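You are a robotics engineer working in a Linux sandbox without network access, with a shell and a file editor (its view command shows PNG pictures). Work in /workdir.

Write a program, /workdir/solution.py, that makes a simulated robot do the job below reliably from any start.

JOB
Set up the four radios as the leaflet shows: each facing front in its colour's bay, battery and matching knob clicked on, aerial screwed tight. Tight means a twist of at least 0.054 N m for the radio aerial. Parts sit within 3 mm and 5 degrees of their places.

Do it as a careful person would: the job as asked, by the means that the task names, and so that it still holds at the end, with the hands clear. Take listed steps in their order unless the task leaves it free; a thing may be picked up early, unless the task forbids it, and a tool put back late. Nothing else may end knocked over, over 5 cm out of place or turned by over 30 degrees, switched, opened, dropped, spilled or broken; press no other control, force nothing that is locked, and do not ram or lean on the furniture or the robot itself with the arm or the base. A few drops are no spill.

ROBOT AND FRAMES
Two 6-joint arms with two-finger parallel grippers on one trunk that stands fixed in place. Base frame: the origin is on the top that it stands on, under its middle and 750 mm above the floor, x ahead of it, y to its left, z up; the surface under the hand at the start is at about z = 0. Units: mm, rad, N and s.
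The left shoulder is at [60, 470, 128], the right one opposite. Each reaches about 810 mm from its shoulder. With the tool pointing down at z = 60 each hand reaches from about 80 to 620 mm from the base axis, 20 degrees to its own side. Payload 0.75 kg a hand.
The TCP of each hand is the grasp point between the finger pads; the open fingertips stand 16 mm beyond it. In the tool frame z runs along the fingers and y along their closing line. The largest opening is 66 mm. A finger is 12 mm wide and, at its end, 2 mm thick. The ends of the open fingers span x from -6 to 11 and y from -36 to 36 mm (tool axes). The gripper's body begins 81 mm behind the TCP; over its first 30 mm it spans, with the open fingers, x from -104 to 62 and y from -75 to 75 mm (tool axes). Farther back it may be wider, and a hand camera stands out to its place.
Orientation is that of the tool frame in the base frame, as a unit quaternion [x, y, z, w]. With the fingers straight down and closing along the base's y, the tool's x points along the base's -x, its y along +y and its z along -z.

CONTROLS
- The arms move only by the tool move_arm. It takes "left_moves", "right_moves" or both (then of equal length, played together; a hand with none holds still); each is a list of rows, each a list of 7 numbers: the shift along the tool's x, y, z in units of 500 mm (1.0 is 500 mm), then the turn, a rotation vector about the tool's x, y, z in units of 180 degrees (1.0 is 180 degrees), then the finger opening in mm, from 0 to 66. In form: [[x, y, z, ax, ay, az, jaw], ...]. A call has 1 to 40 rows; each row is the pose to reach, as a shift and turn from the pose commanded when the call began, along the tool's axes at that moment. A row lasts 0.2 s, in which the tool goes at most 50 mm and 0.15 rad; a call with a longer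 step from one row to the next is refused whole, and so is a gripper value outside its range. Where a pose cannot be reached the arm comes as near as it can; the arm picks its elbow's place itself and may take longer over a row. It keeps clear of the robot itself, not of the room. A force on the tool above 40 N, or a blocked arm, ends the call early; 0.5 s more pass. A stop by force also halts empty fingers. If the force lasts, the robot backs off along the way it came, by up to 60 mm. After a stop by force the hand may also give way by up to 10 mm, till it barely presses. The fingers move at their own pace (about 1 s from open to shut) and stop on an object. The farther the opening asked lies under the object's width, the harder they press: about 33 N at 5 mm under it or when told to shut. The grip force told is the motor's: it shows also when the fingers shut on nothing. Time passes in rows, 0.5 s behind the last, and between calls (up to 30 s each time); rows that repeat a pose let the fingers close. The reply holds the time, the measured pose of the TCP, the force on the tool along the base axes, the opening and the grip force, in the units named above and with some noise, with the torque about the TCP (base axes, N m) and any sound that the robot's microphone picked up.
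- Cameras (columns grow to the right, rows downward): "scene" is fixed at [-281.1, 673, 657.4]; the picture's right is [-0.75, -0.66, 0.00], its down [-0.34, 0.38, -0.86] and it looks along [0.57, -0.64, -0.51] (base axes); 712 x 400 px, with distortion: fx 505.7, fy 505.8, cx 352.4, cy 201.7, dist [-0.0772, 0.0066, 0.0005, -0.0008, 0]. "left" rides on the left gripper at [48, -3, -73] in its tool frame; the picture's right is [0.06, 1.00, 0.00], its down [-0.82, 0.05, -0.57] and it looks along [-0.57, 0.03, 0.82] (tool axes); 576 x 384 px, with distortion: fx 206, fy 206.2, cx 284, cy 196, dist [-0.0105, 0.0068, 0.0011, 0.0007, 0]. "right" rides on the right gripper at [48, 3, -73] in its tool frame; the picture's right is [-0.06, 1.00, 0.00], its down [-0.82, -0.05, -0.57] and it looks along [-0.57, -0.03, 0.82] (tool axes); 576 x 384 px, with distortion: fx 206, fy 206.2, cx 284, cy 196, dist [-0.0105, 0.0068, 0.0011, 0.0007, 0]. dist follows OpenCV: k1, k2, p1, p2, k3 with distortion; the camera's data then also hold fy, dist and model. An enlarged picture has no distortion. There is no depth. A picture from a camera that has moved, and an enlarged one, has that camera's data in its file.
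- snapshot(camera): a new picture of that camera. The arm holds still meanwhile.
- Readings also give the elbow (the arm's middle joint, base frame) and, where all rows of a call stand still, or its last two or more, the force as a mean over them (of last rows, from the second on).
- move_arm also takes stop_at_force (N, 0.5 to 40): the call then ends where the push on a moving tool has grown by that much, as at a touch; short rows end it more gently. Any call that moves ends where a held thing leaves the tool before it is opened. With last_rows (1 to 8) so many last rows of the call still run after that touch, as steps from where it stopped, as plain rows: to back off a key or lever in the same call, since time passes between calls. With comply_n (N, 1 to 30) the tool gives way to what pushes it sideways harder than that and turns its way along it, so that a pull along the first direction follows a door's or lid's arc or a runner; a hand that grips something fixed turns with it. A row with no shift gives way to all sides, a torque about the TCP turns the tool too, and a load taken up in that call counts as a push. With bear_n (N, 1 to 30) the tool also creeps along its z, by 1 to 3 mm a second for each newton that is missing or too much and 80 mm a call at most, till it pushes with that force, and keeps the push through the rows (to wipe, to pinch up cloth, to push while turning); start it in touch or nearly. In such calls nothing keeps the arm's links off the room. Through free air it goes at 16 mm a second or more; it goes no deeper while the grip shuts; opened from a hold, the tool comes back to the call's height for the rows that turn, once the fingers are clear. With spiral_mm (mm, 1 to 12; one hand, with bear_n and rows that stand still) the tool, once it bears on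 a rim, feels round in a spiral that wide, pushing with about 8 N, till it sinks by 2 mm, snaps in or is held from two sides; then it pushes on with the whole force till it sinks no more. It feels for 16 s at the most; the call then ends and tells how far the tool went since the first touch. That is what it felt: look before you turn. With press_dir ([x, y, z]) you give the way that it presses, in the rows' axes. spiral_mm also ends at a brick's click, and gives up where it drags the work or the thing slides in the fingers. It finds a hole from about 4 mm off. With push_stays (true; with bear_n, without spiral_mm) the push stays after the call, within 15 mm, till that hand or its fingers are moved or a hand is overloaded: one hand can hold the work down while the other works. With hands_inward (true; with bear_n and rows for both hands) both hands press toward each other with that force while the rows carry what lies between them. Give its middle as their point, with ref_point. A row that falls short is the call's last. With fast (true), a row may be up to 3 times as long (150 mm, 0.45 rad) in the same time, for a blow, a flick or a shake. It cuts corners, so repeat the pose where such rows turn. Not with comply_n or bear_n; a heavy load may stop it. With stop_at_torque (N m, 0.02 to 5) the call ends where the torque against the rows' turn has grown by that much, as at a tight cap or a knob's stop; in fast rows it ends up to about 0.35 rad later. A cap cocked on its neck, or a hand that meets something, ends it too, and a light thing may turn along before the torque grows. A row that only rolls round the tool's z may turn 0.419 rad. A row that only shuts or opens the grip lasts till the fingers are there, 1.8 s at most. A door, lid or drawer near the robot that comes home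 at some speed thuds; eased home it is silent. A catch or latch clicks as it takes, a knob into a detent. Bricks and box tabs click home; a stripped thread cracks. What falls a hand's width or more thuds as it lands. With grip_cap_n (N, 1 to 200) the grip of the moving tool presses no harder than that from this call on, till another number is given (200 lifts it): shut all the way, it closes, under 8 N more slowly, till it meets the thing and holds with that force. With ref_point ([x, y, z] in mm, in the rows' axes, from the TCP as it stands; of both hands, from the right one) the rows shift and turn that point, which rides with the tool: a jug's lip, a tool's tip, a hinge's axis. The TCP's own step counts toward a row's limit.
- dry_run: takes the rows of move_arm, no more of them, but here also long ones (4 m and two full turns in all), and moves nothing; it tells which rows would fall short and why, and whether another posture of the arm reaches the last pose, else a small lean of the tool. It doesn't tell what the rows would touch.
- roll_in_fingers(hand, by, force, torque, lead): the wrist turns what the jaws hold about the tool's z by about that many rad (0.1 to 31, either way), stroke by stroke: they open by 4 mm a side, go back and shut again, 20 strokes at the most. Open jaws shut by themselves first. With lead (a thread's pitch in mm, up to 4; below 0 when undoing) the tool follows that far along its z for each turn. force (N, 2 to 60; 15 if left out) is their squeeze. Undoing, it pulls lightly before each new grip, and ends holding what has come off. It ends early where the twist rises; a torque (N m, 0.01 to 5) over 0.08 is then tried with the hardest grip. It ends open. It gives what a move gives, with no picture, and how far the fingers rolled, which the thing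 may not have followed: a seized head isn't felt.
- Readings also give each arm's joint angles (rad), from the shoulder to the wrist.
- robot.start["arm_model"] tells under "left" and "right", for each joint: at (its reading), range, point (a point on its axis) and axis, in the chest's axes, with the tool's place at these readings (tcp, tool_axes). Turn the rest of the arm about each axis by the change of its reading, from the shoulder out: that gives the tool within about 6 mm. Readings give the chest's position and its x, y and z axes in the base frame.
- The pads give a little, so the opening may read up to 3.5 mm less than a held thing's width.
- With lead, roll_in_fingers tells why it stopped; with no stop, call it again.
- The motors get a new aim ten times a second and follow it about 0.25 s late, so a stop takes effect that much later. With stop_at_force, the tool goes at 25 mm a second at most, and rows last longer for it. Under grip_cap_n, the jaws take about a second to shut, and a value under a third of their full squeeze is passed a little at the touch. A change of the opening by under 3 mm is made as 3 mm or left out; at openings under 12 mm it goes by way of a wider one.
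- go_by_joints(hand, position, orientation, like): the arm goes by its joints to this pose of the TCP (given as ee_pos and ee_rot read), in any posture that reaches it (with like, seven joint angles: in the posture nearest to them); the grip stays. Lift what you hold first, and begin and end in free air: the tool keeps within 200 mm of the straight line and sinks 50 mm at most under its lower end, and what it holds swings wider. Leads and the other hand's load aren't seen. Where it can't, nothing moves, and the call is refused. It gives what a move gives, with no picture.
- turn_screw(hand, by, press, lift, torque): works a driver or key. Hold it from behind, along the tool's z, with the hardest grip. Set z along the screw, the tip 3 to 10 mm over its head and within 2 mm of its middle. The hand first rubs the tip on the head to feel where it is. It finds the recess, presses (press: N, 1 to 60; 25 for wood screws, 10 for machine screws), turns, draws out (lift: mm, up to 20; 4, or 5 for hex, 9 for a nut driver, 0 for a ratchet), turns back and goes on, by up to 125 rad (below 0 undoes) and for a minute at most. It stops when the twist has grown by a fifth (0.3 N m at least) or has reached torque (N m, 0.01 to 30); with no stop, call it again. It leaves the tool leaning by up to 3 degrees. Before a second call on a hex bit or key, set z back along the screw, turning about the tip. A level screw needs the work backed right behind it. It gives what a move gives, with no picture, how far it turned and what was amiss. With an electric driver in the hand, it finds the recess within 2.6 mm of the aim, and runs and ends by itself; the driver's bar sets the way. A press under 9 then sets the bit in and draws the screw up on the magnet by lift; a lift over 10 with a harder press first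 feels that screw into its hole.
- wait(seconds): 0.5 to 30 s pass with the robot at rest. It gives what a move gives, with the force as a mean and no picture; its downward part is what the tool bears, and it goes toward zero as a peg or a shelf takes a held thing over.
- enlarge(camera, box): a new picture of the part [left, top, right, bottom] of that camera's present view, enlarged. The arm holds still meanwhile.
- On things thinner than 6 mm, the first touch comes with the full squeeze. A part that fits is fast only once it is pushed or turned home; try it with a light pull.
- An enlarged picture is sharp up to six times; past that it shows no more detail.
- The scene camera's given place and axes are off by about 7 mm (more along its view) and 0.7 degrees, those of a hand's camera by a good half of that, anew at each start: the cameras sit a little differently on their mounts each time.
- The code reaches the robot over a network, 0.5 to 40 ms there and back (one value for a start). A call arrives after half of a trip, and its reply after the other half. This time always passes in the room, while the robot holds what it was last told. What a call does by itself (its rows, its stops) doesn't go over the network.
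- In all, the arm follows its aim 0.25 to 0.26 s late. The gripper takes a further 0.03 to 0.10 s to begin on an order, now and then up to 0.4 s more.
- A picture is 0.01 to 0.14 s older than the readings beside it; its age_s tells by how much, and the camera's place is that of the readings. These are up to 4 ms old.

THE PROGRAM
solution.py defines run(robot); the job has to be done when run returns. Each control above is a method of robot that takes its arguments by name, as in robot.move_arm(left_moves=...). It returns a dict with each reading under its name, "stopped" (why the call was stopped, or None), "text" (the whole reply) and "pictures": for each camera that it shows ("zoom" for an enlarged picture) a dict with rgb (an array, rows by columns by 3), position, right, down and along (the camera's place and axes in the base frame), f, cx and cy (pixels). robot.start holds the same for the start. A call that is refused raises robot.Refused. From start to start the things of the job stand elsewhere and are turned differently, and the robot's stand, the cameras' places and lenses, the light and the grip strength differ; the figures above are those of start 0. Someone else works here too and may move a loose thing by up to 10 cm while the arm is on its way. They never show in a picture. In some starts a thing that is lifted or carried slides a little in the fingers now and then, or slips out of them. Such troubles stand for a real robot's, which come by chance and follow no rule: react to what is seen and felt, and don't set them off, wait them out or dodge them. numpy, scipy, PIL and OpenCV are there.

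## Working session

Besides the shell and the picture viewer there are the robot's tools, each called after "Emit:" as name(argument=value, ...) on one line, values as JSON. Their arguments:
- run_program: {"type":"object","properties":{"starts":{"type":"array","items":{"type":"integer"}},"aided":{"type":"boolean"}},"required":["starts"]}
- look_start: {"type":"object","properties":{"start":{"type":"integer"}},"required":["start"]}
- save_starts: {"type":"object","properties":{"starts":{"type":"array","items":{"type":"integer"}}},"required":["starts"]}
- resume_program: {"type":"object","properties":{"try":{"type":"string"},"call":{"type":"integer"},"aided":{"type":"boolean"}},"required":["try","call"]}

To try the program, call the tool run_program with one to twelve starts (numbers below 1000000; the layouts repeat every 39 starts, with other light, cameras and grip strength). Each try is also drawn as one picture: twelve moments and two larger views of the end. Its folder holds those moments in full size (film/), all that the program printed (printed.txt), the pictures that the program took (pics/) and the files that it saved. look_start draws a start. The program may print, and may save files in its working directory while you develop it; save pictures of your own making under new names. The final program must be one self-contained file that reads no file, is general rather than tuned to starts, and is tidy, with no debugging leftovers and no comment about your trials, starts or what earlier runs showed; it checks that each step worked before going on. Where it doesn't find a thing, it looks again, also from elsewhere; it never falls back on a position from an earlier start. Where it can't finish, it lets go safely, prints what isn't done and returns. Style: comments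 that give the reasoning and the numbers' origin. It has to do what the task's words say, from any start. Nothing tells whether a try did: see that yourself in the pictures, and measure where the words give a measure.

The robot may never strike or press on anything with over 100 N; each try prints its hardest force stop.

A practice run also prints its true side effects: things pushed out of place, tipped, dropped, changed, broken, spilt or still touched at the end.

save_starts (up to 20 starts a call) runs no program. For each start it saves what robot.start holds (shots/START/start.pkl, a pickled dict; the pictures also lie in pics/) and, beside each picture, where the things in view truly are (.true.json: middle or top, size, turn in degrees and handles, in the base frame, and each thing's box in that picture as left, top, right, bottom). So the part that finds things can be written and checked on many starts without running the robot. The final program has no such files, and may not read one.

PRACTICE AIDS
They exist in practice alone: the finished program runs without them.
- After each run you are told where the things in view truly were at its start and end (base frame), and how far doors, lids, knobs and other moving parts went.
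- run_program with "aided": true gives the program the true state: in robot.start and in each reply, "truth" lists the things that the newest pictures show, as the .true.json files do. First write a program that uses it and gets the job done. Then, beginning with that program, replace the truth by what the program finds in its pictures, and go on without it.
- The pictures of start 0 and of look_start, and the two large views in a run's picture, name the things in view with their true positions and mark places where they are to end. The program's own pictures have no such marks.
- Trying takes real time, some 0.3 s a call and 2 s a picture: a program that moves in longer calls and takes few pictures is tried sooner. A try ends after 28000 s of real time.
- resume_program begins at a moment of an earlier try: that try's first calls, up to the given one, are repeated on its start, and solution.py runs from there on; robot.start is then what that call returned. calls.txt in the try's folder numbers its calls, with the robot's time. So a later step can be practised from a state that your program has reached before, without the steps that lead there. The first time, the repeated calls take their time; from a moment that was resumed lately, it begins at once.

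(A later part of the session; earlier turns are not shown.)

```bash
cd /workdir; sed -n 520,1026p src/e_job.py
```

```text
        buried = part.buried
        depth = apply(inverse(arm.tool), part.T[:3, 3])[2]
        self.take_up(arm, part, grasp)
        # It is set back if little of it is left between the pads; into a holder only if it has not left that.
        if arm.tip()[2] > depth + (11 if buried else 6):
            self.set_down(arm, place, yaw_of(arm.tool))
            part.buried = buried
            return False
        return True

    @staticmethod
    def levelled(T):
        return upright(*T[:3, 3], yaw_of(T))

    def take_up(self, arm, part, grasp):
        """Lifts what the fingers have gripped, high enough to clear a holder, and makes sure that it is the
        part. The pads centre that between them and square it up, but leave it free along their faces."""
        start = arm.tool
        off = to_twist(inverse(start) @ part.T @ grasp) * (1, 0, 1, 0, 1, 0)
        arm.held, part.in_hand, part.buried = part, from_twist(off) @ inverse(grasp), 0.0
        self.move(arm, shift(z=HOLDER_HEIGHT + 9) @ start, 6)
        try:
            self.check_held(arm)
        except Lost:
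            if arm.held is not None:
                arm.land(start)
                self.hand_off(arm)
            raise
        part.tried.clear()

    @staticmethod
    def hand_off(arm):
        """From now on the held part counts as standing where it is."""
        part = arm.held
        part.T, part.in_hand, arm.held = arm.tool @ part.in_hand, None, None

    def withdraw(self, arm, top):
        arm.ease()
        arm.grip(min(66, max(arm.width + 14, 22)))
        self.move(arm, shift(z=top + 22 - apply(arm.tool, arm.tip())[2]) @ arm.tool, 10)
        arm.grip(66)

    def holding_at(self, arm, T, yaw=None):
        """The tool pose that puts the held part at T. A round part is turned to give the tool that yaw."""
        tool = T @ inverse(arm.held.in_hand)
        if yaw is not None:
            tool = T @ upright(0, 0, 0, yaw - yaw_of(tool)) @ inverse(arm.held.in_hand)
        return tool

    def set_down(self, arm, T, yaw=None):
        part = arm.held
        arm.land(self.holding_at(arm, T, yaw))
        self.hand_off(arm)
        self.withdraw(arm, part.T[2, 3] + part.shape.height)
        part.T = shift(*(part.middle - apply(T, part.shape.middle))[:2]) @ T

    def put_aside(self, arm, T):
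        part, yaw = arm.held, None
        if part.shape.is_round:
            yaw = yaw_of(T @ next(grasp for _, other, grasp in self.grasps(part, T, slack=SLACK) if other is arm))
        self.travel(arm, shift(z=22) @ self.holding_at(arm, T, yaw))
        self.check_held(arm)
        self.set_down(arm, T, yaw)

    # ---- parts that have fallen

    def holds(self, part, T, steep=False):
        """The ways to take a part that lies or leans at T, best first: across its level width, the
        fingers tilted along it. If steep, those from which it can be stood up, else laid down flat."""
        if not part.shape.is_round:
            axis = int(abs(T[2, 1]) < abs(T[2, 0]))
            lines = [(np.eye(3)[axis], GRIPS[part.name][axis])]
        elif abs(T[2, 2]) < 0.95:
            lines = [(unit(np.cross(Z, T[2, :3])), GRIPS[part.name])]
        else:
            lines = [(turn(Z * angle * DEG) @ X, GRIPS[part.name]) for angle in range(0, 180, 45)]
        if part.name == 'knob' and abs(T[2, 2]) < 0.3:      # one that has rolled against a wall has its ends free
            lines.append((Z, [(KNOB.middle, KNOB.height)]))
        loose, found = [other for other in self.parts if other.tint and other is not part], []
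        for (line, places), sign, tilt in itertools.product(lines, (1, -1), np.arange(-50, 51, 10) * DEG):
            across = sign * line
            along = turn(across * tilt) @ unit(T[2, :3] @ across * across - T[2, :3])
            if (-along[2] if steep else math.hypot(*along[:2])) < math.cos(51 * DEG):
                continue
            for (rank, (point, width)), depth in itertools.product(enumerate(places), (3, 7, 12)):
                grasp = pose(np.column_stack([np.cross(across, along), across, along]), point)
                grasp = grasp @ shift(-PAD_X, 0, depth - FINGERTIP)
                arms = [arm for arm in self.arms if arm.reaches(T @ grasp)]
                shut, ground = apply(T @ grasp, finger_points(width)), self.level_at(apply(T, point))[0]
                if not arms or (depth > 3 and shut[:, 2].min() < ground + 1):
                    continue
                # The fingers must not shut on a neighbour, nor the hand come down on the part itself.
                if self.room(shut, loose) < 3 or part.shape.distance(apply(grasp, HAND)).min() < 10:
                    continue
                for opening in (width + 7, min(width + 14, 66)):
                    gap = self.clearance(T @ grasp, opening, part, ground)
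                    # With the camera on the upper side, the part is seen better.
                    merit = min(gap, 10) + 0.25 * (depth + opening - width) + (T @ grasp)[2, 0] - 2 * rank
                    found += [Hold(arm, grasp, width, opening, gap, merit) for arm in arms]
        return sorted(found, key=lambda hold: -hold.merit)

    def usable(self, part, T, gap, steep=False):
        """Those holds, all different, that leave that gap, are allowed and were not tried before."""
        known = list(part.tried)
        for hold in self.holds(part, T, steep):
            arm, tool = hold.arm, T @ hold.grasp
            if hold.gap > gap and not is_among(arm, tool, known, 0.1) and self.is_allowed(arm, tool, hold.opening):
                known.append((arm, tool))
                yield hold

    def placing(self, part, hold, attitude):
        """Free places at which that hold can put the part down in that attitude."""
        for (x, y), yaw in itertools.product(self.free_spots(part, hold.arm)[:30], range(0, 360, 30)):
            T = upright(x, y, 0, yaw * DEG) @ attitude
            if apply(T @ hold.grasp, finger_points(hold.opening))[:, 2].min() < -2:
                return      # the fingers would meet the table first
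            if (hold.arm.reaches(T @ hold.grasp) and self.clearance(T @ hold.grasp, hold.opening, part) > 12
                    and self.room(apply(T, part.shape.corners), self.others(part)) > 12
                    and self.is_allowed(hold.arm, T @ hold.grasp, hold.opening)):
                yield T

    def plan_turn(self, part):
        """A hold and a goal for a fallen part. The hand can tilt by 40 degrees one way and 50 the other,
        just enough to stand it up; where it lies too cramped for that, it is first laid in the open."""
        for hold in itertools.islice(self.usable(part, part.T, 5, steep=True), 8):
            for T in self.placing(part, hold, np.eye(4)):
                return hold, T
        for hold in itertools.islice(self.usable(part, part.T, -3), 8):
            for flat in hold.flats(part.shape):
                elsewhere = (T for T in self.placing(part, hold, flat)
                             if np.linalg.norm(apply(T, part.shape.middle) - part.middle) > 30)
                for T in itertools.islice(elsewhere, 24):
                    if any(self.usable(part, T, 9, steep=True)):
                        return hold, T
        raise DeadEnd(f'the {part} lies where it cannot be taken')

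    def turn_up(self, part):
        """Stands a fallen part up, or lays it where that can be done."""
        hold, goal = self.plan_turn(part)
        arm = hold.arm
        part.tried.append((arm, part.T @ hold.grasp))
        self.approach(arm, part, shift(z=45) @ part.T @ hold.grasp @ shift(z=-15), hold.opening)
        view = self.zoom(arm, apply(part.T, part.shape.edges[:, :3]), 15)
        # It may have rolled on a little since it was found.
        maps, about = [EdgeMap(view, part, self.parts, 1.0)], shift(*-part.middle) @ part.T
        _, T = max((sweep(maps, part, upright(*part.middle, yaw * DEG) @ about, lattice(13.5, 1.5))
                    for yaw in (0, -6, 6, -12, 12)), key=lambda hit: hit[0])
        sighting = Sighting(view, part, T, spread(1.5, 1.5, 2, 2), self.parts, (3, 2, 1.2, 0.8, 0.5))
        if sighting.support < 0.5:
            raise Lost(part)
        part.T = sighting.T
        T = part.T @ hold.grasp
        arm.grip(hold.opening)
        self.move(arm, shift(z=50) @ T, 10)
        if part.shape.is_round and apply(T, finger_points(0))[:, 2].min() < self.level_at(part.middle)[0] + 4:
            arm.land(T)     # the fingertips have to be on the ground to get below its middle
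        else:
            arm.glide(T, touch=6)
        if arm.miss(T)[2] > -10:    # else a finger has come down on something
            arm.grip(0)
        if not hold.width - 6 < arm.width < hold.width + 3:
            self.withdraw(arm, part.middle[2] + 30)
            raise Lost(part)
        self.take_up(arm, part, hold.grasp)
        self.travel(arm, shift(z=22) @ self.holding_at(arm, goal))
        self.check_held(arm)
        self.move(arm, shift(z=14) @ self.holding_at(arm, goal), 8)
        self.set_down(arm, goal)

    # ---- fitting

    def check_carrier(self, arm, part, carrier):
        """Measures the place where the part belongs."""
        if carrier is self.charger or not self.check_standing(arm, carrier):
            # A radio that the held battery hides is taken to be where its bay is.
            if not self.check_charger(arm, BAY_X[COLOURS.index(carrier.colour or part.colour)]):
                raise Lost(self.charger)
            carrier = self.charger
        self.settle(carrier)

    def settle(self, carrier):
        """What is fitted to a part goes where that part goes."""
        for part in self.parts:
            if part.home is carrier:
                part.T = self.seat_of(part, carrier)
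                self.settle(part)

    def front_yaw(self, arm, carrier, tool_pose):
        """A tool yaw with the camera before the radio, as near to square as the wrist allows."""
        yaws = [yaw_of(carrier.T) + angle * DEG for angle in (-90, -110, -70, -130, -50)]
        return next(yaw for yaw in yaws if abs(arm.roll_at(tool_pose(yaw))) < ROLL_LIMIT)

    def insert(self, arm, part, carrier):
        """Sets the held part into or onto its carrier, so far that it stands by itself."""
        fit, yaw = FITS[part.name], None
        if part.shape.is_round:
            yaw = self.front_yaw(arm, carrier, lambda yaw: self.holding_at(arm, self.seat_of(part, carrier), yaw))

        def over(height, back=0.0):
            return shift(z=height) @ self.holding_at(arm, self.seat_of(part, carrier) @ shift(y=back), yaw)

        def measure():
            self.check_held(arm)
            self.check_carrier(arm, part, carrier)

        def offset():
            x, y, z = apply(inverse(self.seat_of(part, carrier)) @ arm.tool, arm.tip())
            return math.hypot(x, y), z

        if part.name == 'battery':
            # It passes the tower with only 2 mm to spare, so it comes down a little behind its place.
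            self.travel(arm, over(TOWER_TOP + 6, 6))
            measure()
            self.move(arm, over(fit.entry + 20, 4), 12)
        else:
            self.travel(arm, over(fit.entry + 20))
        measure()
        entered = False
        for spiral in (2, 2, 3, 3, 4, 4):
            if not entered:
                arm.glide(over(fit.entry + 9))
                measure()
                arm.glide(over(fit.entry - 5), touch=5)
            # The arm's aim is no finer than the fit's clearance, so from the rim it has to feel for the hole.
            if entered or offset()[1] > fit.entry - 2.2:
                arm.press(6, 0.6, spiral_mm=spiral)
            if offset()[1] > fit.sunk - 2.2:
                arm.press(6)
            if part.name in SNAP_FITS and arm.clicked:
                return
            measure()
            aside, height = offset()
            # A round part also sinks beside its 6 mm peg, or by tilting the radio with its rim.
            entered = aside < (5 if part.shape.is_round else 8) and height < max(fit.entry - 1.7, fit.sunk)
            if entered and height < fit.sunk:
                return
            if not entered:
                self.move(arm, shift(z=fit.entry + 17 - height) @ arm.tool, 8)
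        raise Trouble(f'the {part} did not go into the {carrier}')

    def click_home(self, arm, part):
        """Presses a battery or knob home with the closed fingertips, in which a held one would slide.
        Both snap in at 10 to 14 N."""
        top = apply(part.T, part.shape.height * Z)

        def on_top(yaw):
            return hand_down(top + FINGERTIP * Z, yaw) @ shift(x=-PAD_X)

        T = on_top(self.front_yaw(arm, part.home, on_top))
        arm.grip(0)
        self.travel(arm, shift(z=FITS[part.name].sunk + 12) @ T)
        arm.sounds.clear()
        for force in (22, 26, 30):
            arm.glide(shift(z=-1) @ T, touch=5)
            arm.push(T, force)
            is_gone = arm.miss(T)[2] > 5.5      # the fingertips have met nothing
            self.move(arm, shift(z=15) @ arm.tool, 10)
            if arm.clicked:
                return self.move(arm, shift(z=15) @ arm.tool, 10)
            if is_gone:
                part.home = None
                raise Lost(part)
        raise Trouble(f'the {part} did not click on the {part.home}')

    def centre_on(self, arm, part):
        """Puts the open fingers squarely around a standing aerial: off the wrist's axis it would be swung
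        about and roll out of the narrow pads, and lower down the fingertips would meet the knob."""
        if not self.check_standing(arm, part):
            raise Lost(part)
        goal = shift(z=1) @ self.levelled(part.T) @ FITS['aerial'].grasp(yaw_of(arm.tool) - yaw_of(part.T))
        for _ in range(4):
            miss = arm.miss(goal)
            if math.hypot(*miss[:2]) < 1.0 and abs(miss[2]) < 3.5:
                break
            arm.nudge(arm.leaned(goal))

    def screw(self, arm, part):
        """Stroke by stroke, until the twist stops the wrist and a fresh grip gets no farther."""
        stopped, level = False, arm.tool[2, 3]
        for _ in range(14):
            if FITS['aerial'].fills(arm.width):
                angle = arm.roll(ROLL_LIMIT - arm.q[5], 0.3 if part.turned < THREAD / 2 else 0.15,
                                 stop_at_torque=TIGHTEN)
                part.turned += angle
                before, stopped = stopped, 'torque' in (arm.reply['stopped'] or '') and FITS['aerial'].fills(arm.width)
                if before and stopped and angle < 0.5:
                    break
            arm.ease()
            arm.grip(22)        # 4 mm a side: the fingertips pass between the aerial and the knob
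            if arm.q[5] > ROLL_LIMIT - 1:
                if arm.tool[2, 3] < level - 3.5:
                    self.move(arm, shift(z=level - arm.tool[2, 3]) @ arm.tool)
                arm.roll(-ROLL_LIMIT - arm.q[5])
            self.centre_on(arm, part)
            arm.grip(0)
        else:
            raise Trouble(f'the aerial of the {part.home} does not get tight')
        if part.turned < THREAD - math.pi:
            raise Trouble(f'the aerial of the {part.home} jams in its thread')

    def fit_on(self, arm, part, carrier):
        arm.sounds.clear()
        self.insert(arm, part, carrier)
        if part.name in SNAP_FITS:
            # A battery let go half way would lean and jam. The pads hold to about 20 N.
            yaw = yaw_of(arm.tool) if part.shape.is_round else None
            arm.push(self.holding_at(arm, self.seat_of(part, carrier), yaw), 20)
        top = apply(arm.tool @ part.in_hand, part.shape.height * Z)[2]
        self.hand_off(arm)
        part.home = carrier
        self.settle(carrier)
        if part.name == 'aerial':
            self.screw(arm, part)
        self.withdraw(arm, top)
        part.is_done = arm.clicked if part.name in SNAP_FITS else self.check_standing(arm, part)
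        if part.name == 'aerial' and 'pop' in arm.sounds:       # the fingers have brushed the knob off
            for other in self.parts:
                other.is_done &= not (other.name == 'knob' and other.home is carrier)

    def secure(self, part):
        """Makes a part fast that is on its carrier already, after making sure that it is there."""
        arm = min(self.arms, key=lambda arm: arm.stretch(hand_down(part.middle, 0)) - 60 * (arm is self.active))

        def holding(yaw):
            return self.levelled(part.T) @ FITS[part.name].grasp(yaw - yaw_of(part.T))

        yaw = self.front_yaw(arm, part if part.name == 'radio' else part.home, holding)
        self.approach(arm, part, shift(z=60) @ holding(yaw), 66)
        self.check_carrier(arm, part, part.home)
        # A battery, grey against the table, hardly shows behind the tower: the fingertips feel for it.
        if part.name != 'battery' and not self.check_standing(arm, part):
            part.home = None
            raise Lost(part)
        if part.name == 'aerial':
            arm.grip(22)
            self.move(arm, shift(z=9) @ holding(yaw), 10)
            self.centre_on(arm, part)
            arm.grip(0)
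            self.screw(arm, part)
            self.withdraw(arm, part.T[2, 3] + AERIAL.height)
        elif part.name != 'radio':
            self.click_home(arm, part)
        part.is_done = True

    # ---- planning

    def others(self, part):
        return [thing for thing in self.parts + self.fixtures if thing is not part]

    def free_spots(self, part, arm=None):
        """Places on the table with room around the part, those best for that arm, or for both, first."""
        spots = []
        for x, y in itertools.product(range(100, 401, 15), range(-315, 316, 15)):
            room = self.room([(x, y, 5)], self.others(part)) - (12 if part.shape.is_round else 35)
            far = max(one.stretch(shift(x, y) @ FITS[part.name].grasp(0)) for one in ([arm] if arm else self.arms))
            # One arm is asked about for a tilted hand, which needs more room from the robot's body.
            cramped = max(0, 210 - np.linalg.norm(self.from_body(arm, np.array([x, y, 0])))) if arm else 0
            if room > 8:
                spots.append((min(room, 60) - 0.3 * max(0, far - (420 if arm else 540)) - 0.7 * cramped, x, y))
        return [(x, y) for _, x, y in sorted(spots, reverse=True)]

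    def plan(self, part, seat):
        """Arm, grasp and goal for the part's next move: its seat if one arm can carry it there, else a
        place on the table from which one can."""
        for slack in (0.0, SLACK):
            ways = self.grasps(part, part.T, seat, slack)
            if ways:
                return *ways[0][1:], seat
            for x, y in self.free_spots(part)[:40]:
                best = None
                for yaw in (0,) if part.shape.is_round else range(0, 360, 45):
                    spot = upright(x, y, 0, yaw * DEG)
                    there, on = self.grasps(part, part.T, spot, slack - 5), self.grasps(part, spot, seat, slack - 5)
                    if there and on and on[0][0] > -3 and (best is None or there[0][0] + on[0][0] > best[0]):
                        best = there[0][0] + on[0][0], *there[0][1:], spot
                if best:
                    return best[1:]
        raise DeadEnd(f'the {part} is out of reach')

    def effort(self, part, carrier):
        """How far the nearer arm has to stretch to bring the part to that carrier."""
        tools = [T @ FITS[part.name].grasp(0) for T in (part.T, self.seat_of(part, carrier))]
        far = min(max(arm.stretch(tool) for tool in tools) for arm in self.arms)
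        return far ** 2 * (1 if far < STRETCH - 2 else 4)

    def advance(self, part, carrier):
        """Makes the next move that the part needs."""
        if part.home is not None:
            return self.secure(part)
        if tilt_of(part.T) > LEANS or not self.grasps(part, part.T, slack=SLACK):
            return self.turn_up(part)
        seat = self.seat_of(part, carrier)
        arm, grasp, goal = self.plan(part, seat)
        if self.pick(arm, part, grasp):
            if goal is seat:
                self.fit_on(arm, part, carrier)
            else:
                self.put_aside(arm, goal)

    def free_hand(self):
        """After a mishap: sets down what the hand still holds, or opens it, and takes it up."""
        arm = self.active
        if arm.held is not None:
            part = arm.held
            self.rise(arm)
            self.check_held(arm, least=0)
            hold = Hold(arm, inverse(part.in_hand), arm.width, arm.width + 14)
            ways = [np.eye(4)] + hold.flats(part.shape)
            goal = next((T for attitude in ways for T in self.placing(part, hold, attitude)), None)
            if goal is None:
                raise Trouble(f'there is no room to put the {part} down')
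            self.travel(arm, shift(z=14) @ self.holding_at(arm, goal))
            self.set_down(arm, goal)
        else:
            self.withdraw(arm, arm.tool[2, 3] + 15)

    def install(self, part, carrier):
        """Goes on until the part is fast in its place. After a mishap the hand is freed first, and what
        is lost is looked for."""
        mishaps, lost, busy = [], None, False
        part.tried.clear()
        for _ in range(16):
            try:
                if lost is self.charger:
                    self.find_charger()
                    lost = None
                if busy:
                    self.free_hand()
                    busy = False
                if lost is not None and lost.home is None:
                    self.find(lost)
                lost = None
                self.advance(part, carrier)
                if part.is_done:
                    return
            except (Trouble, self.robot.Refused) as mishap:
                mishaps.append(str(mishap))
                lost, busy = getattr(mishap, 'part', lost), True
                if len(mishaps) > 5 or isinstance(mishap, DeadEnd):
                    break
        self.free_hand()
        raise Trouble('; '.join([f'the {part} could not be fitted', *dict.fromkeys(mishaps)]))

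    def attempt(self, part, carrier):
        """One part that cannot be fitted is no reason to leave the rest, as long as the hand is free."""
        try:
            self.install(part, carrier)
        except Trouble as trouble:
            print(trouble)
            if self.active.held is not None:
                raise

    def pairs(self, name, in_order):
        """The parts of this kind that are still to be done, each with its carrier. If in_order, a radio
        that lacks an earlier part waits for it, since the later ones would be in the fingers' way."""
        kind = [part for part in self.parts if part.name == name]
        loose = [part for part in kind if part.home is None]
        earlier = list(FITS).index(name) - 1 if in_order else 0
        bare = [part for part in self.parts
                if part.name == 'radio' and part.is_done and all(other.home is not part for other in kind)
                and sum(other.home is part and other.is_done for other in self.parts) >= earlier]
        if name == 'radio':
            pairs = [(part, self.charger) for part in loose]
        elif name == 'knob':
            pairs = [(part, radio) for part in loose for radio in bare if radio.colour == part.colour]
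        else:
            count = min(len(loose), len(bare))
            pairs = min((list(zip(some, order)) for some in itertools.combinations(loose, count)
                         for order in itertools.permutations(bare, count)),
                        key=lambda pairs: sum(self.effort(*pair) for pair in pairs))
        return pairs + [(part, part.home) for part in kind if part.home is not None and not part.is_done]

    def work(self):
        for arm in self.arms:
            self.rest(arm)
        for arm in self.arms:
            self.survey_board(arm, self.survey_charger(arm))
        # What was hidden or hemmed in the first time round may be free the second, its neighbours being gone.
        for in_order in (True, False):
            for part in self.missing():
                try:
                    self.find(part)
                    self.parts.append(part)
                except Trouble as trouble:
                    print(trouble)
            for name in FITS:
                for part, carrier in self.pairs(name, in_order):
                    self.attempt(part, carrier)

    def run(self):
        try:
            self.work()
        except (Trouble, self.robot.Refused) as trouble:
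            print(trouble)
        try:
            if self.active is not None:
                self.rest(self.active)
        except (Trouble, self.robot.Refused) as trouble:
            print(trouble)
        done = {(part.name, part.colour or part.home.colour) for part in self.parts if part.is_done}
        left = [f'{colour} radio' + ('' if name == 'radio' else f"'s {name}")
                for name in FITS for colour in COLOURS if (name, colour) not in done]
        print('Not done: ' + ', '.join(left) if left else 'All four radios are set up.')


def run(robot):
    Job(robot).run()
```

```bash
cd /workdir; cat src/c_shapes.py; cat dev/hook.py; cat dev/build.sh
```

```text
# ---------------------------------------------------------------- the parts' shapes

class Shape:
    """A part in its own frame (origin under its middle, front toward -y): solids, which hide things
    and must not be hit, and short pieces of edge, which are looked for in pictures."""

    def __init__(self, tint=None, is_round=False, spacing=2.5):
        self.tint, self.is_round, self.spacing = tint, is_round, spacing
        self.boxes, self.rods = [], []
        self.edges = np.zeros((0, 14))      # centre, direction, the two faces' normals, rounding, side
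        self.hulls = []                     # each solid's corners
        self.telltale = None

    def add_edge(self, centres, direction, normal1, normal2, rounding, side=0):
        count = len(centres)
        columns = [np.broadcast_to(v, (count, 3)) for v in (centres, direction, normal1, normal2)]
        columns += [np.broadcast_to(v, count) for v in (rounding, side)]
        self.edges = np.r_[self.edges, np.column_stack(columns)]

    def steps(self, start, end):
        return np.linspace(start, end, max(3, int(np.linalg.norm(np.subtract(end, start)) / self.spacing)))

    def box(self, low, high, rounding, open_end=0):
        """open_end -1 or 1: the bottom or top runs into another solid and shows no edge."""
        low, high = np.array(low, float), np.array(high, float)
        self.boxes.append((low, high, rounding))
        self.hulls.append(np.array(list(itertools.product(*zip(low, high)))))
        middle, half = (low + high) / 2, (high - low) / 2 - rounding
        for a, b, c in ((X, Y, Z), (Y, Z, X), (Z, X, Y)):
            for n1, n2 in itertools.product((b, -b), (c, -c)):
                if open_end == 0 or (n1 + n2)[2] != open_end:
                    corner, along = middle + (n1 + n2) * half, a * (half - 1)
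                    self.add_edge(self.steps(corner - along, corner + along), a, n1, n2, rounding)
        return self

    def rod(self, x, y, heights, radii, rounding, rims):
        """An upright, slightly tapered cylinder; rims tells which of bottom (-1) and top (1) show."""
        self.rods.append((np.array([x, y]), heights, radii, rounding))
        self.hulls.append(np.array([(x, y, z) + turn(Z * angle * DEG) @ X * radius
                                    for z, radius in zip(heights, radii) for angle in range(0, 360, 45)]))
        angles = np.linspace(0, 2 * math.pi, int(5 * max(radii)), endpoint=False)
        out = np.c_[np.cos(angles), np.sin(angles), 0 * angles]
        for end, z, radius in zip((-1, 1), heights, radii):
            if end in rims:
                self.add_edge((x, y, z - end * rounding) + out * (radius - rounding), np.cross(Z, out),
                              out, end * Z, rounding)
        axis = self.steps((x, y, heights[0] + rounding + 0.5), (x, y, heights[1] - rounding - 0.5))
        for side in (-1, 1):
            self.add_edge(axis, Z, 0 * Z, 0 * Z, np.interp(axis[:, 2], heights, radii), side)
        return self

    def mark(self, left, right, front, back, z):
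        """A rectangle on a top face: a label, or the rim of a hole."""
        corners = np.array([(left, front, z), (right, front, z), (right, back, z), (left, back, z)], float)
        for a, b in zip(corners, np.roll(corners, -1, 0)):
            along = unit(b - a)
            self.add_edge(self.steps(a + along, b - along), along, Z, Z, 0.0)
        return self

    def dark_patch(self, middle, first, second):
        """A patch with something dark in it, which tells that face from the opposite one."""
        self.telltale = middle + lattice(1, 0.1, first, second), unit(np.cross(first, second))
        return self

    def outline(self, eye):
        """The edges as seen from eye: points, directions, outward normals, and which are silhouette.
        A rounded edge shows where the line of sight grazes it, or along its middle between two lit faces."""
        centre, along, n1, n2 = (self.edges[:, k:k + 3] for k in (0, 3, 6, 9))
        radius, side = self.edges[:, 12], self.edges[:, 13]
        sight = eye - centre
        sight -= along * np.sum(sight * along, 1)[:, None]
        lit1, lit2 = np.sum(sight * n1, 1) > radius, np.sum(sight * n2, 1) > radius
        aside = np.cross(along, unit(sight))
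        aside *= np.where(side != 0, side, np.sign(np.sum(aside * (n1 + n2), 1)))[:, None]
        near = np.minimum(radius / np.maximum(np.linalg.norm(sight, axis=1), 1e-6), 1)[:, None]
        silhouette = ~(lit1 & lit2)
        out = np.where(silhouette[:, None], near * unit(sight) + np.sqrt(1 - near ** 2) * aside, unit(n1 + n2))
        seen = lit1 | lit2 | ((side != 0) & (near[:, 0] < 0.8))
        return (centre + radius[:, None] * out)[seen], along[seen], out[seen], silhouette[seen]

    def hides(self, points, eye, margin=0.0):
        """Which lines from points to eye pass through the solids, grown by margin."""
        way = eye - points
        way = np.where(np.abs(way) < 1e-9, 1e-9, way)
        first, hidden = 0.3 / np.linalg.norm(way, axis=1), np.zeros(len(points), bool)
        for low, high, rounding in self.boxes:
            inset = 0.6 + 0.3 * rounding - margin
            a, b = (low + inset - points) / way, (high - inset - points) / way
            hidden |= np.maximum(np.minimum(a, b).max(1), first) < np.minimum(np.maximum(a, b).min(1), 1)
        for centre, heights, radii, rounding in self.rods:
            inset = 0.6 + 0.3 * rounding - margin
            off, flat = points[:, :2] - centre, np.sum(way[:, :2] ** 2, 1)
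            middle = -np.sum(off * way[:, :2], 1) / flat
            half = np.sqrt(np.maximum(middle ** 2 - (np.sum(off ** 2, 1) - (min(radii) - inset) ** 2) / flat, 0))
            a, b = ((z - points[:, 2]) / way[:, 2] for z in (heights[0] + inset, heights[1] - inset))
            enter = np.maximum.reduce([middle - half, np.minimum(a, b), first])
            hidden |= enter < np.minimum(np.minimum(middle + half, np.maximum(a, b)), 1)
        return hidden

    def distance(self, points):
        """From each point to the nearest solid."""
        gaps = [np.maximum(low - points, points - high) for low, high, _ in self.boxes]
        gaps += [np.c_[np.linalg.norm(points[:, :2] - centre, axis=1) - max(radii),
                       np.maximum(heights[0] - points[:, 2], points[:, 2] - heights[1])]
                 for centre, heights, radii, _ in self.rods]
        return np.min([np.linalg.norm(np.maximum(g, 0), axis=1) + np.minimum(g.max(1), 0) for g in gaps], 0)

    @property
    def corners(self):
        return np.concatenate(self.hulls)

    @property
    def height(self):
        return self.corners[:, 2].max()

    @property
    def middle(self):
        return self.height / 2 * Z

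    def resting(self, R):
        """The pose, turned by R, with its middle over the origin and its lowest corner at height 0."""
        T = pose(R, -R @ self.middle)
        return shift(z=-apply(T, self.corners)[:, 2].min()) @ T


# All sizes were measured by fitting these shapes to enlarged pictures of the parts.
COLOURS = ('red', 'yellow', 'green', 'blue')    # the labels, from left to right as on the leaflet
BAY_X = (-117.0, -39.0, 39.0, 117.0)
BAY_Y, BAY_FLOOR, CHARGER_TOP, LABEL_Y = 14.0, 12.0, 34.0, -31.0
BOARD_TOP = 9.0
TOWER_TOP, TOWER_Y, SLEEVE_TOP = 98.0, -9.0, 42.0
STUD, SHAFT = (-12.8, TOWER_Y), (13.2, TOWER_Y)     # for the aerial and the knob
STUD_TOP, SHAFT_TOP = 104.5, 106.5

CHARGER = Shape(spacing=4.0).box((-160, -50, 0), (160, 50, CHARGER_TOP), 0.0, open_end=-1)
for x_bay in BAY_X:
    CHARGER.mark(x_bay - 26, x_bay + 26, LABEL_Y - 11, LABEL_Y + 11, CHARGER_TOP + 0.2)

RADIO = (Shape().box((-28, -20, 0), (28, 20, SLEEVE_TOP), 0.7)
         .box((-24, -19.8, SLEEVE_TOP - 4), (24, 1.7, TOWER_TOP), 2.0, open_end=-1)
         .rod(*STUD, (TOWER_TOP, STUD_TOP), (3, 3), 0.6, rims=(1,))
         .rod(*SHAFT, (TOWER_TOP, SHAFT_TOP), (3, 3), 0.6, rims=(1,)))
BATTERY = (Shape('grey').box((-26, -8.5, 35.5), (26, 8.5, 92), 1.8)
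           .box((-24, -8.5, 0), (24, 5, 38.5), 1.0, open_end=1)
           .dark_patch((0, 8.5, 66), 13 * Z, 17 * X))       # the lettering on its back
KNOB = (Shape(is_round=True, spacing=1.5).rod(0, 0, (0, 17), (8.5, 8.0), 0.8, rims=(-1, 1))
        .dark_patch((0, 0, 0), 4.5 * Y, 4.5 * X))           # the hole for the shaft
AERIAL = (Shape('black', is_round=True, spacing=1.5).rod(0, 0, (0, 30), (7, 7), 0.5, rims=(-1,))
          .rod(0, 0, (36, 62), (5.4, 4.8), 1.9, rims=(1,)))
BOARD = Shape().box((-120, -110, 0), (120, 110, BOARD_TOP), 1.5)
# On a board, each battery's holder lies so from an aerial's ring; the battery's contacts face the rings.
RING_X, RING_Y, HOLDER_HEIGHT = (-89.0, 31.0), -72.0, 13.5
HOLDERS = (('aerial', AERIAL, (0.0, 0.0)), ('battery', BATTERY, (29.0, 74.0)))
SOCKETS = Shape()
for x_ring in RING_X:
    SOCKETS.rod(x_ring, RING_Y, (0, BOARD_TOP + HOLDER_HEIGHT), (12, 12), 0.0, rims=())
    SOCKETS.box((x_ring, RING_Y + 61, 0), (x_ring + 58, RING_Y + 84, BOARD_TOP + HOLDER_HEIGHT), 0.0)
# What the hands have to keep away from besides: the feet of the arms and of the mast, the mast, which
# leans back by 19 degrees, and the leaflet, which leans away by 30 from where the work area ends.
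TABLE = np.array([(-50, -490), (435, 490)])
MAST = Shape(spacing=100).rod(0, 0, (0, 600), (25, 25), 0.0, rims=())
FEET = Shape().rod(0, 0, (0, 105), (50, 50), 0.0, rims=())
for y_foot in (-470, 470):
    FEET.rod(60, y_foot, (0, 12), (104, 104), 0.0, rims=()).rod(60, y_foot, (0, 160), (68, 68), 0.0, rims=())
LEAFLET = Shape(spacing=100).box((0, -500, 0), (100, 500, 280), 0.0)


class Part:
    """A thing in the room. While it is held, in_hand is its pose in the tool frame."""

    def __init__(self, name, shape, colour=None, T=None):
        self.name, self.shape, self.colour, self.T = name, shape, colour, T
        self.tint = colour or shape.tint
        self.in_hand = None
        self.buried = 0.0       # so much of its foot is hidden in a holder
        self.home = None        # once it is fitted: the part that carries it
        self.turned = 0.0       # an aerial's way down its thread
        self.tried = []         # arms and tool poses with which it could not be taken where it is
        self.is_done = False

    @property
    def middle(self):
        return apply(self.T, self.shape.middle)

    def __str__(self):
        return f'{self.colour} {self.name}' if self.colour else self.name


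# ---- DEV HOOK
import sys, pickle as _pk, traceback as _tb
np.set_printoptions(suppress=True,linewidth=200,precision=1)
_LOG=open('log.txt','w')
def L(*a): _LOG.write(f'[{len(REC.log)}] '+' '.join(str(x) for x in a)+'\n');_LOG.flush()
class _Rec:
    def __init__(s,robot): s._r=robot;s.start=robot.start;s.Refused=robot.Refused;s.log=[]
    def __getattr__(s,n):
        f=getattr(s._r,n)
        def g(**k):
            STATES[len(s.log)]=_state()
            r=f(**k);s.log.append((n,k,r))
            odd=[l for l in r.get('text','').split('\n') if n not in('snapshot','enlarge','dry_run') and not l.startswith(('left_','right_','chest','time_s','left joints','right joints','stops so'))]
            if odd: L('  !!',n,odd)
            return r
        return g
SEEN={};NOTES=[];STATES={};JOB=None
def _state():
    if JOB is None: return None
    P=JOB.parts;ix=lambda p:P.index(p) if p in P else None
    return _pk.dumps(dict(arms=[{k:(ix(v) if k=='held' else v) for k,v in a.__dict__.items() if k not in('robot','chain','reply','mount_misfit')} for a in JOB.arms],
      parts=[{k:(ix(v) if k=='home' else v) for k,v in p.__dict__.items() if k not in('shape','tried')} for p in P],active=None if JOB.active is None else JOB.arms.index(JOB.active)))
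_SH=lambda n:globals()[n.upper()]
def restore(robot,run_name,call):
    global REC,JOB
    st,states=_pk.load(open(f'/workdir/runs/{run_name}/states.pkl','rb'));S=_pk.loads(states[call])
    REC=_Rec(robot);REC.start=st;REC.log=[('none',{},{})]*call;JOB=Job(REC);JOB.working=1
    JOB.parts=[Part(p['name'],_SH(p['name'])) for p in S['parts']]
    for p,d in zip(JOB.parts,S['parts']):
        p.__dict__.update(d);p.home=None if d['home'] is None else JOB.parts[d['home']]
    JOB.charger=JOB.parts[0];JOB.fixtures+=[Part('holders',SOCKETS,T=b.T) for b in JOB.parts if b.name=='board']
    for p in JOB.parts: p.is_done=p.is_done or (p.home is not None and 'is_done' not in S['parts'][0])
    for a,d in zip(JOB.arms,S['arms']):
        a.__dict__.update(d);a.held=None if d['held'] is None else JOB.parts[d['held']]
    JOB.active=None if S['active'] is None else JOB.arms[S['active']]
    return JOB
def part_named(n): return [p for p in JOB.parts if str(p)==n][0]
def _save():
    _pk.dump((REC.start,REC.log,NOTES),open('rec.pkl','wb'));_pk.dump((REC.start,STATES),open('states.pkl','wb'))
def _tw(T): v=to_twist(T);return np.r_[v[:3],v[3:]/DEG]
def _wrap(cls,name,after):
    f=getattr(cls,name)
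    def g(s,*a,**k):
        r=f(s,*a,**k);after(s,r,*a,**k);return r
    setattr(cls,name,g)
def _v(s,r,arm,pic): s.idx=len(REC.log)-1
_wrap(View,'__init__',_v)
def _s(s,r,view,part,guess,doubt,others=(),*a,**k):
    if hasattr(JOB,'working') and not sys._getframe(2).f_code.co_name=='<genexpr>':
        NOTES.append(dict(idx=view.idx,side=view.arm.side,cal=view.arm.cal.copy(),white=view.arm.white,q=view.q,width=view.width,name=part.name,colour=part.colour,buried=part.buried,T=s.T,guess=guess,doubt=doubt,support=s.support,held=part.in_hand is not None,
          others=[(o.name,o.colour,o.T.copy(),None if o.in_hand is None else o.in_hand.copy()) for o in others if o is not part]))
        L('    sight',len(NOTES)-1,part,'held' if part.in_hand is not None else '',f'sup {s.support:.2f} n {s.count}','d',_tw(inverse(view.tool@part.in_hand if part.in_hand is not None else part.T)@s.T) if part.T is not None else '')
_wrap(Sighting,'__init__',_s)
_wrap(Arm,'glide',lambda s,r,goal,*a,**k:L('    glide',s.miss(goal)[:3],s.miss(goal)[3:]/DEG,s.force))
_wrap(Arm,'press',lambda s,r,d,*a,**k:L('     press',d,k,'tip',apply(s.tool,s.tip()),'F',s.force,'w',s.width,'t',s.reply['time_s']))
_wrap(Arm,'roll',lambda s,r,a,*b,**k:L('     roll',round(a,2),'->',round(r,2),'F',s.force,'Tq',s.reply[s.side+'_wrist_torque'][2],'w',s.width,'g',s.reply[s.side+'_grasp_force']) if a>0 else 0)
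_push=Arm.push
def _p(s,g,*b):
    i=len(REC.log);_push(s,g,*b);F=np.array([r[s.side+'_wrist_force'] for _,_,r in REC.log[i:]])
    L('     push',s.miss(g)[:3],s.miss(g)[3:]/DEG,'steps',len(F),'Fmax %.0f lat %.0f'%(F[:,2].max(),np.hypot(F[:,0],F[:,1]).max()),'F',s.force,s.clicked)
Arm.push=_p
_wrap(Job,'pick',lambda s,r,arm,part,*a:L('  picked',r,arm.side,part,'w',arm.width,None if part.in_hand is None else part.in_hand[:3,3]))
_wrap(Job,'survey_board',lambda s,r,arm,*a:L('survey',arm.side,arm.cal[:6]/DEG,arm.cal[6:9],arm.cal[9:12]/DEG,arm.cal[12:15],[(str(p),p.T[:2,3],round(yaw_of(p.T)/DEG)) for p in s.parts]))
def _co(s,r,arm,part,carrier):
    if part.in_hand is not None: L('   rel',_tw(inverse(s.seat_of(part,carrier))@arm.tool@part.in_hand)[:5])
_wrap(Job,'check_carrier',_co)
_wrap(Job,'centre_on',lambda s,r,arm,part:L('     centred',apply(inverse(arm.tool),apply(part.T,20*Z))))
_wrap(Job,'find',lambda s,r,part:L('  FOUND AGAIN',part,part.middle,'tilt %.0f yaw %.0f'%(tilt_of(part.T)/DEG,yaw_of(part.T)/DEG),'buried',part.buried))
_wrap(Job,'plan_turn',lambda s,r,part:L('  TURN',part,r[0].arm.side,'merit %.1f'%r[0].merit,'open',r[0].opening,'pick z',(part.T@r[0].grasp)[:3,2]*10,'x up %.2f'%(part.T@r[0].grasp)[2,0],'goal',r[1][:3,3],'tilt %.0f'%(tilt_of(r[1])/DEG),'z',(r[1]@r[0].grasp)[:3,2]*10))
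_id=identify
def identify(*a):
    JOB.__dict__.pop('working',0);r=_id(*a);JOB.working=1;L('  IDENT',len(a[0]),'views merit %.2f'%r[0],*(() if r[1] is None else (apply(r[1],a[1].shape.middle),'tilt %.0f'%(tilt_of(r[1])/DEG))));return r
_ti=Trouble.__init__
def _tinit(s,*a): Exception.__init__(s,*a);L('  MISHAP',a[0],sys._getframe(1).f_code.co_name,sys._getframe(2).f_code.co_name)
Trouble.__init__=_tinit
_wrap(Arm,'land',lambda s,r,goal:L('     landed',s.miss(goal)[:3],s.miss(goal)[3:]/DEG,'F',s.force))
_wrap(Arm,'may_go',lambda s,r,goal,o:0 if r else L('     not allowed',goal[:3,3],goal[:3,2]*10))
_inst=Job.install
def _install(s,part,carrier,*a):
    s.working=1;L('install',part,carrier);_inst(s,part,carrier,*a);L('  done',part,_tw(inverse(s.seat_of(part,carrier))@part.T))
Job.install=_install
def run(robot):
    global REC,JOB
    REC=_Rec(robot);JOB=Job(REC)
    try: JOB.run()
    except Exception: L(_tb.format_exc());print(_tb.format_exc().strip().split('\n')[-1])
    finally: _save()
def experiment(run_name,call):
    def deco(f):
        def run(robot):
            job=restore(robot,run_name,call)
            try: f(job,job.active)
            except Exception: L(_tb.format_exc());print(_tb.format_exc().strip().split('\n')[-1])
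            finally: _save()
        globals()['run']=run
    return deco
_wrap(Job,'approach',lambda s,r,arm,part,T,o:L('    approach jaw',arm.jaw,'lift %.0f'%(arm.tool[2,3]-T[2,3])) if arm.jaw<66 or arm.tool[2,3]-T[2,3]>12 else 0)
#!/bin/bash
cd /workdir; cat src/*.py "$@" > solution.py; python -m py_compile solution.py && wc -l solution.py
```

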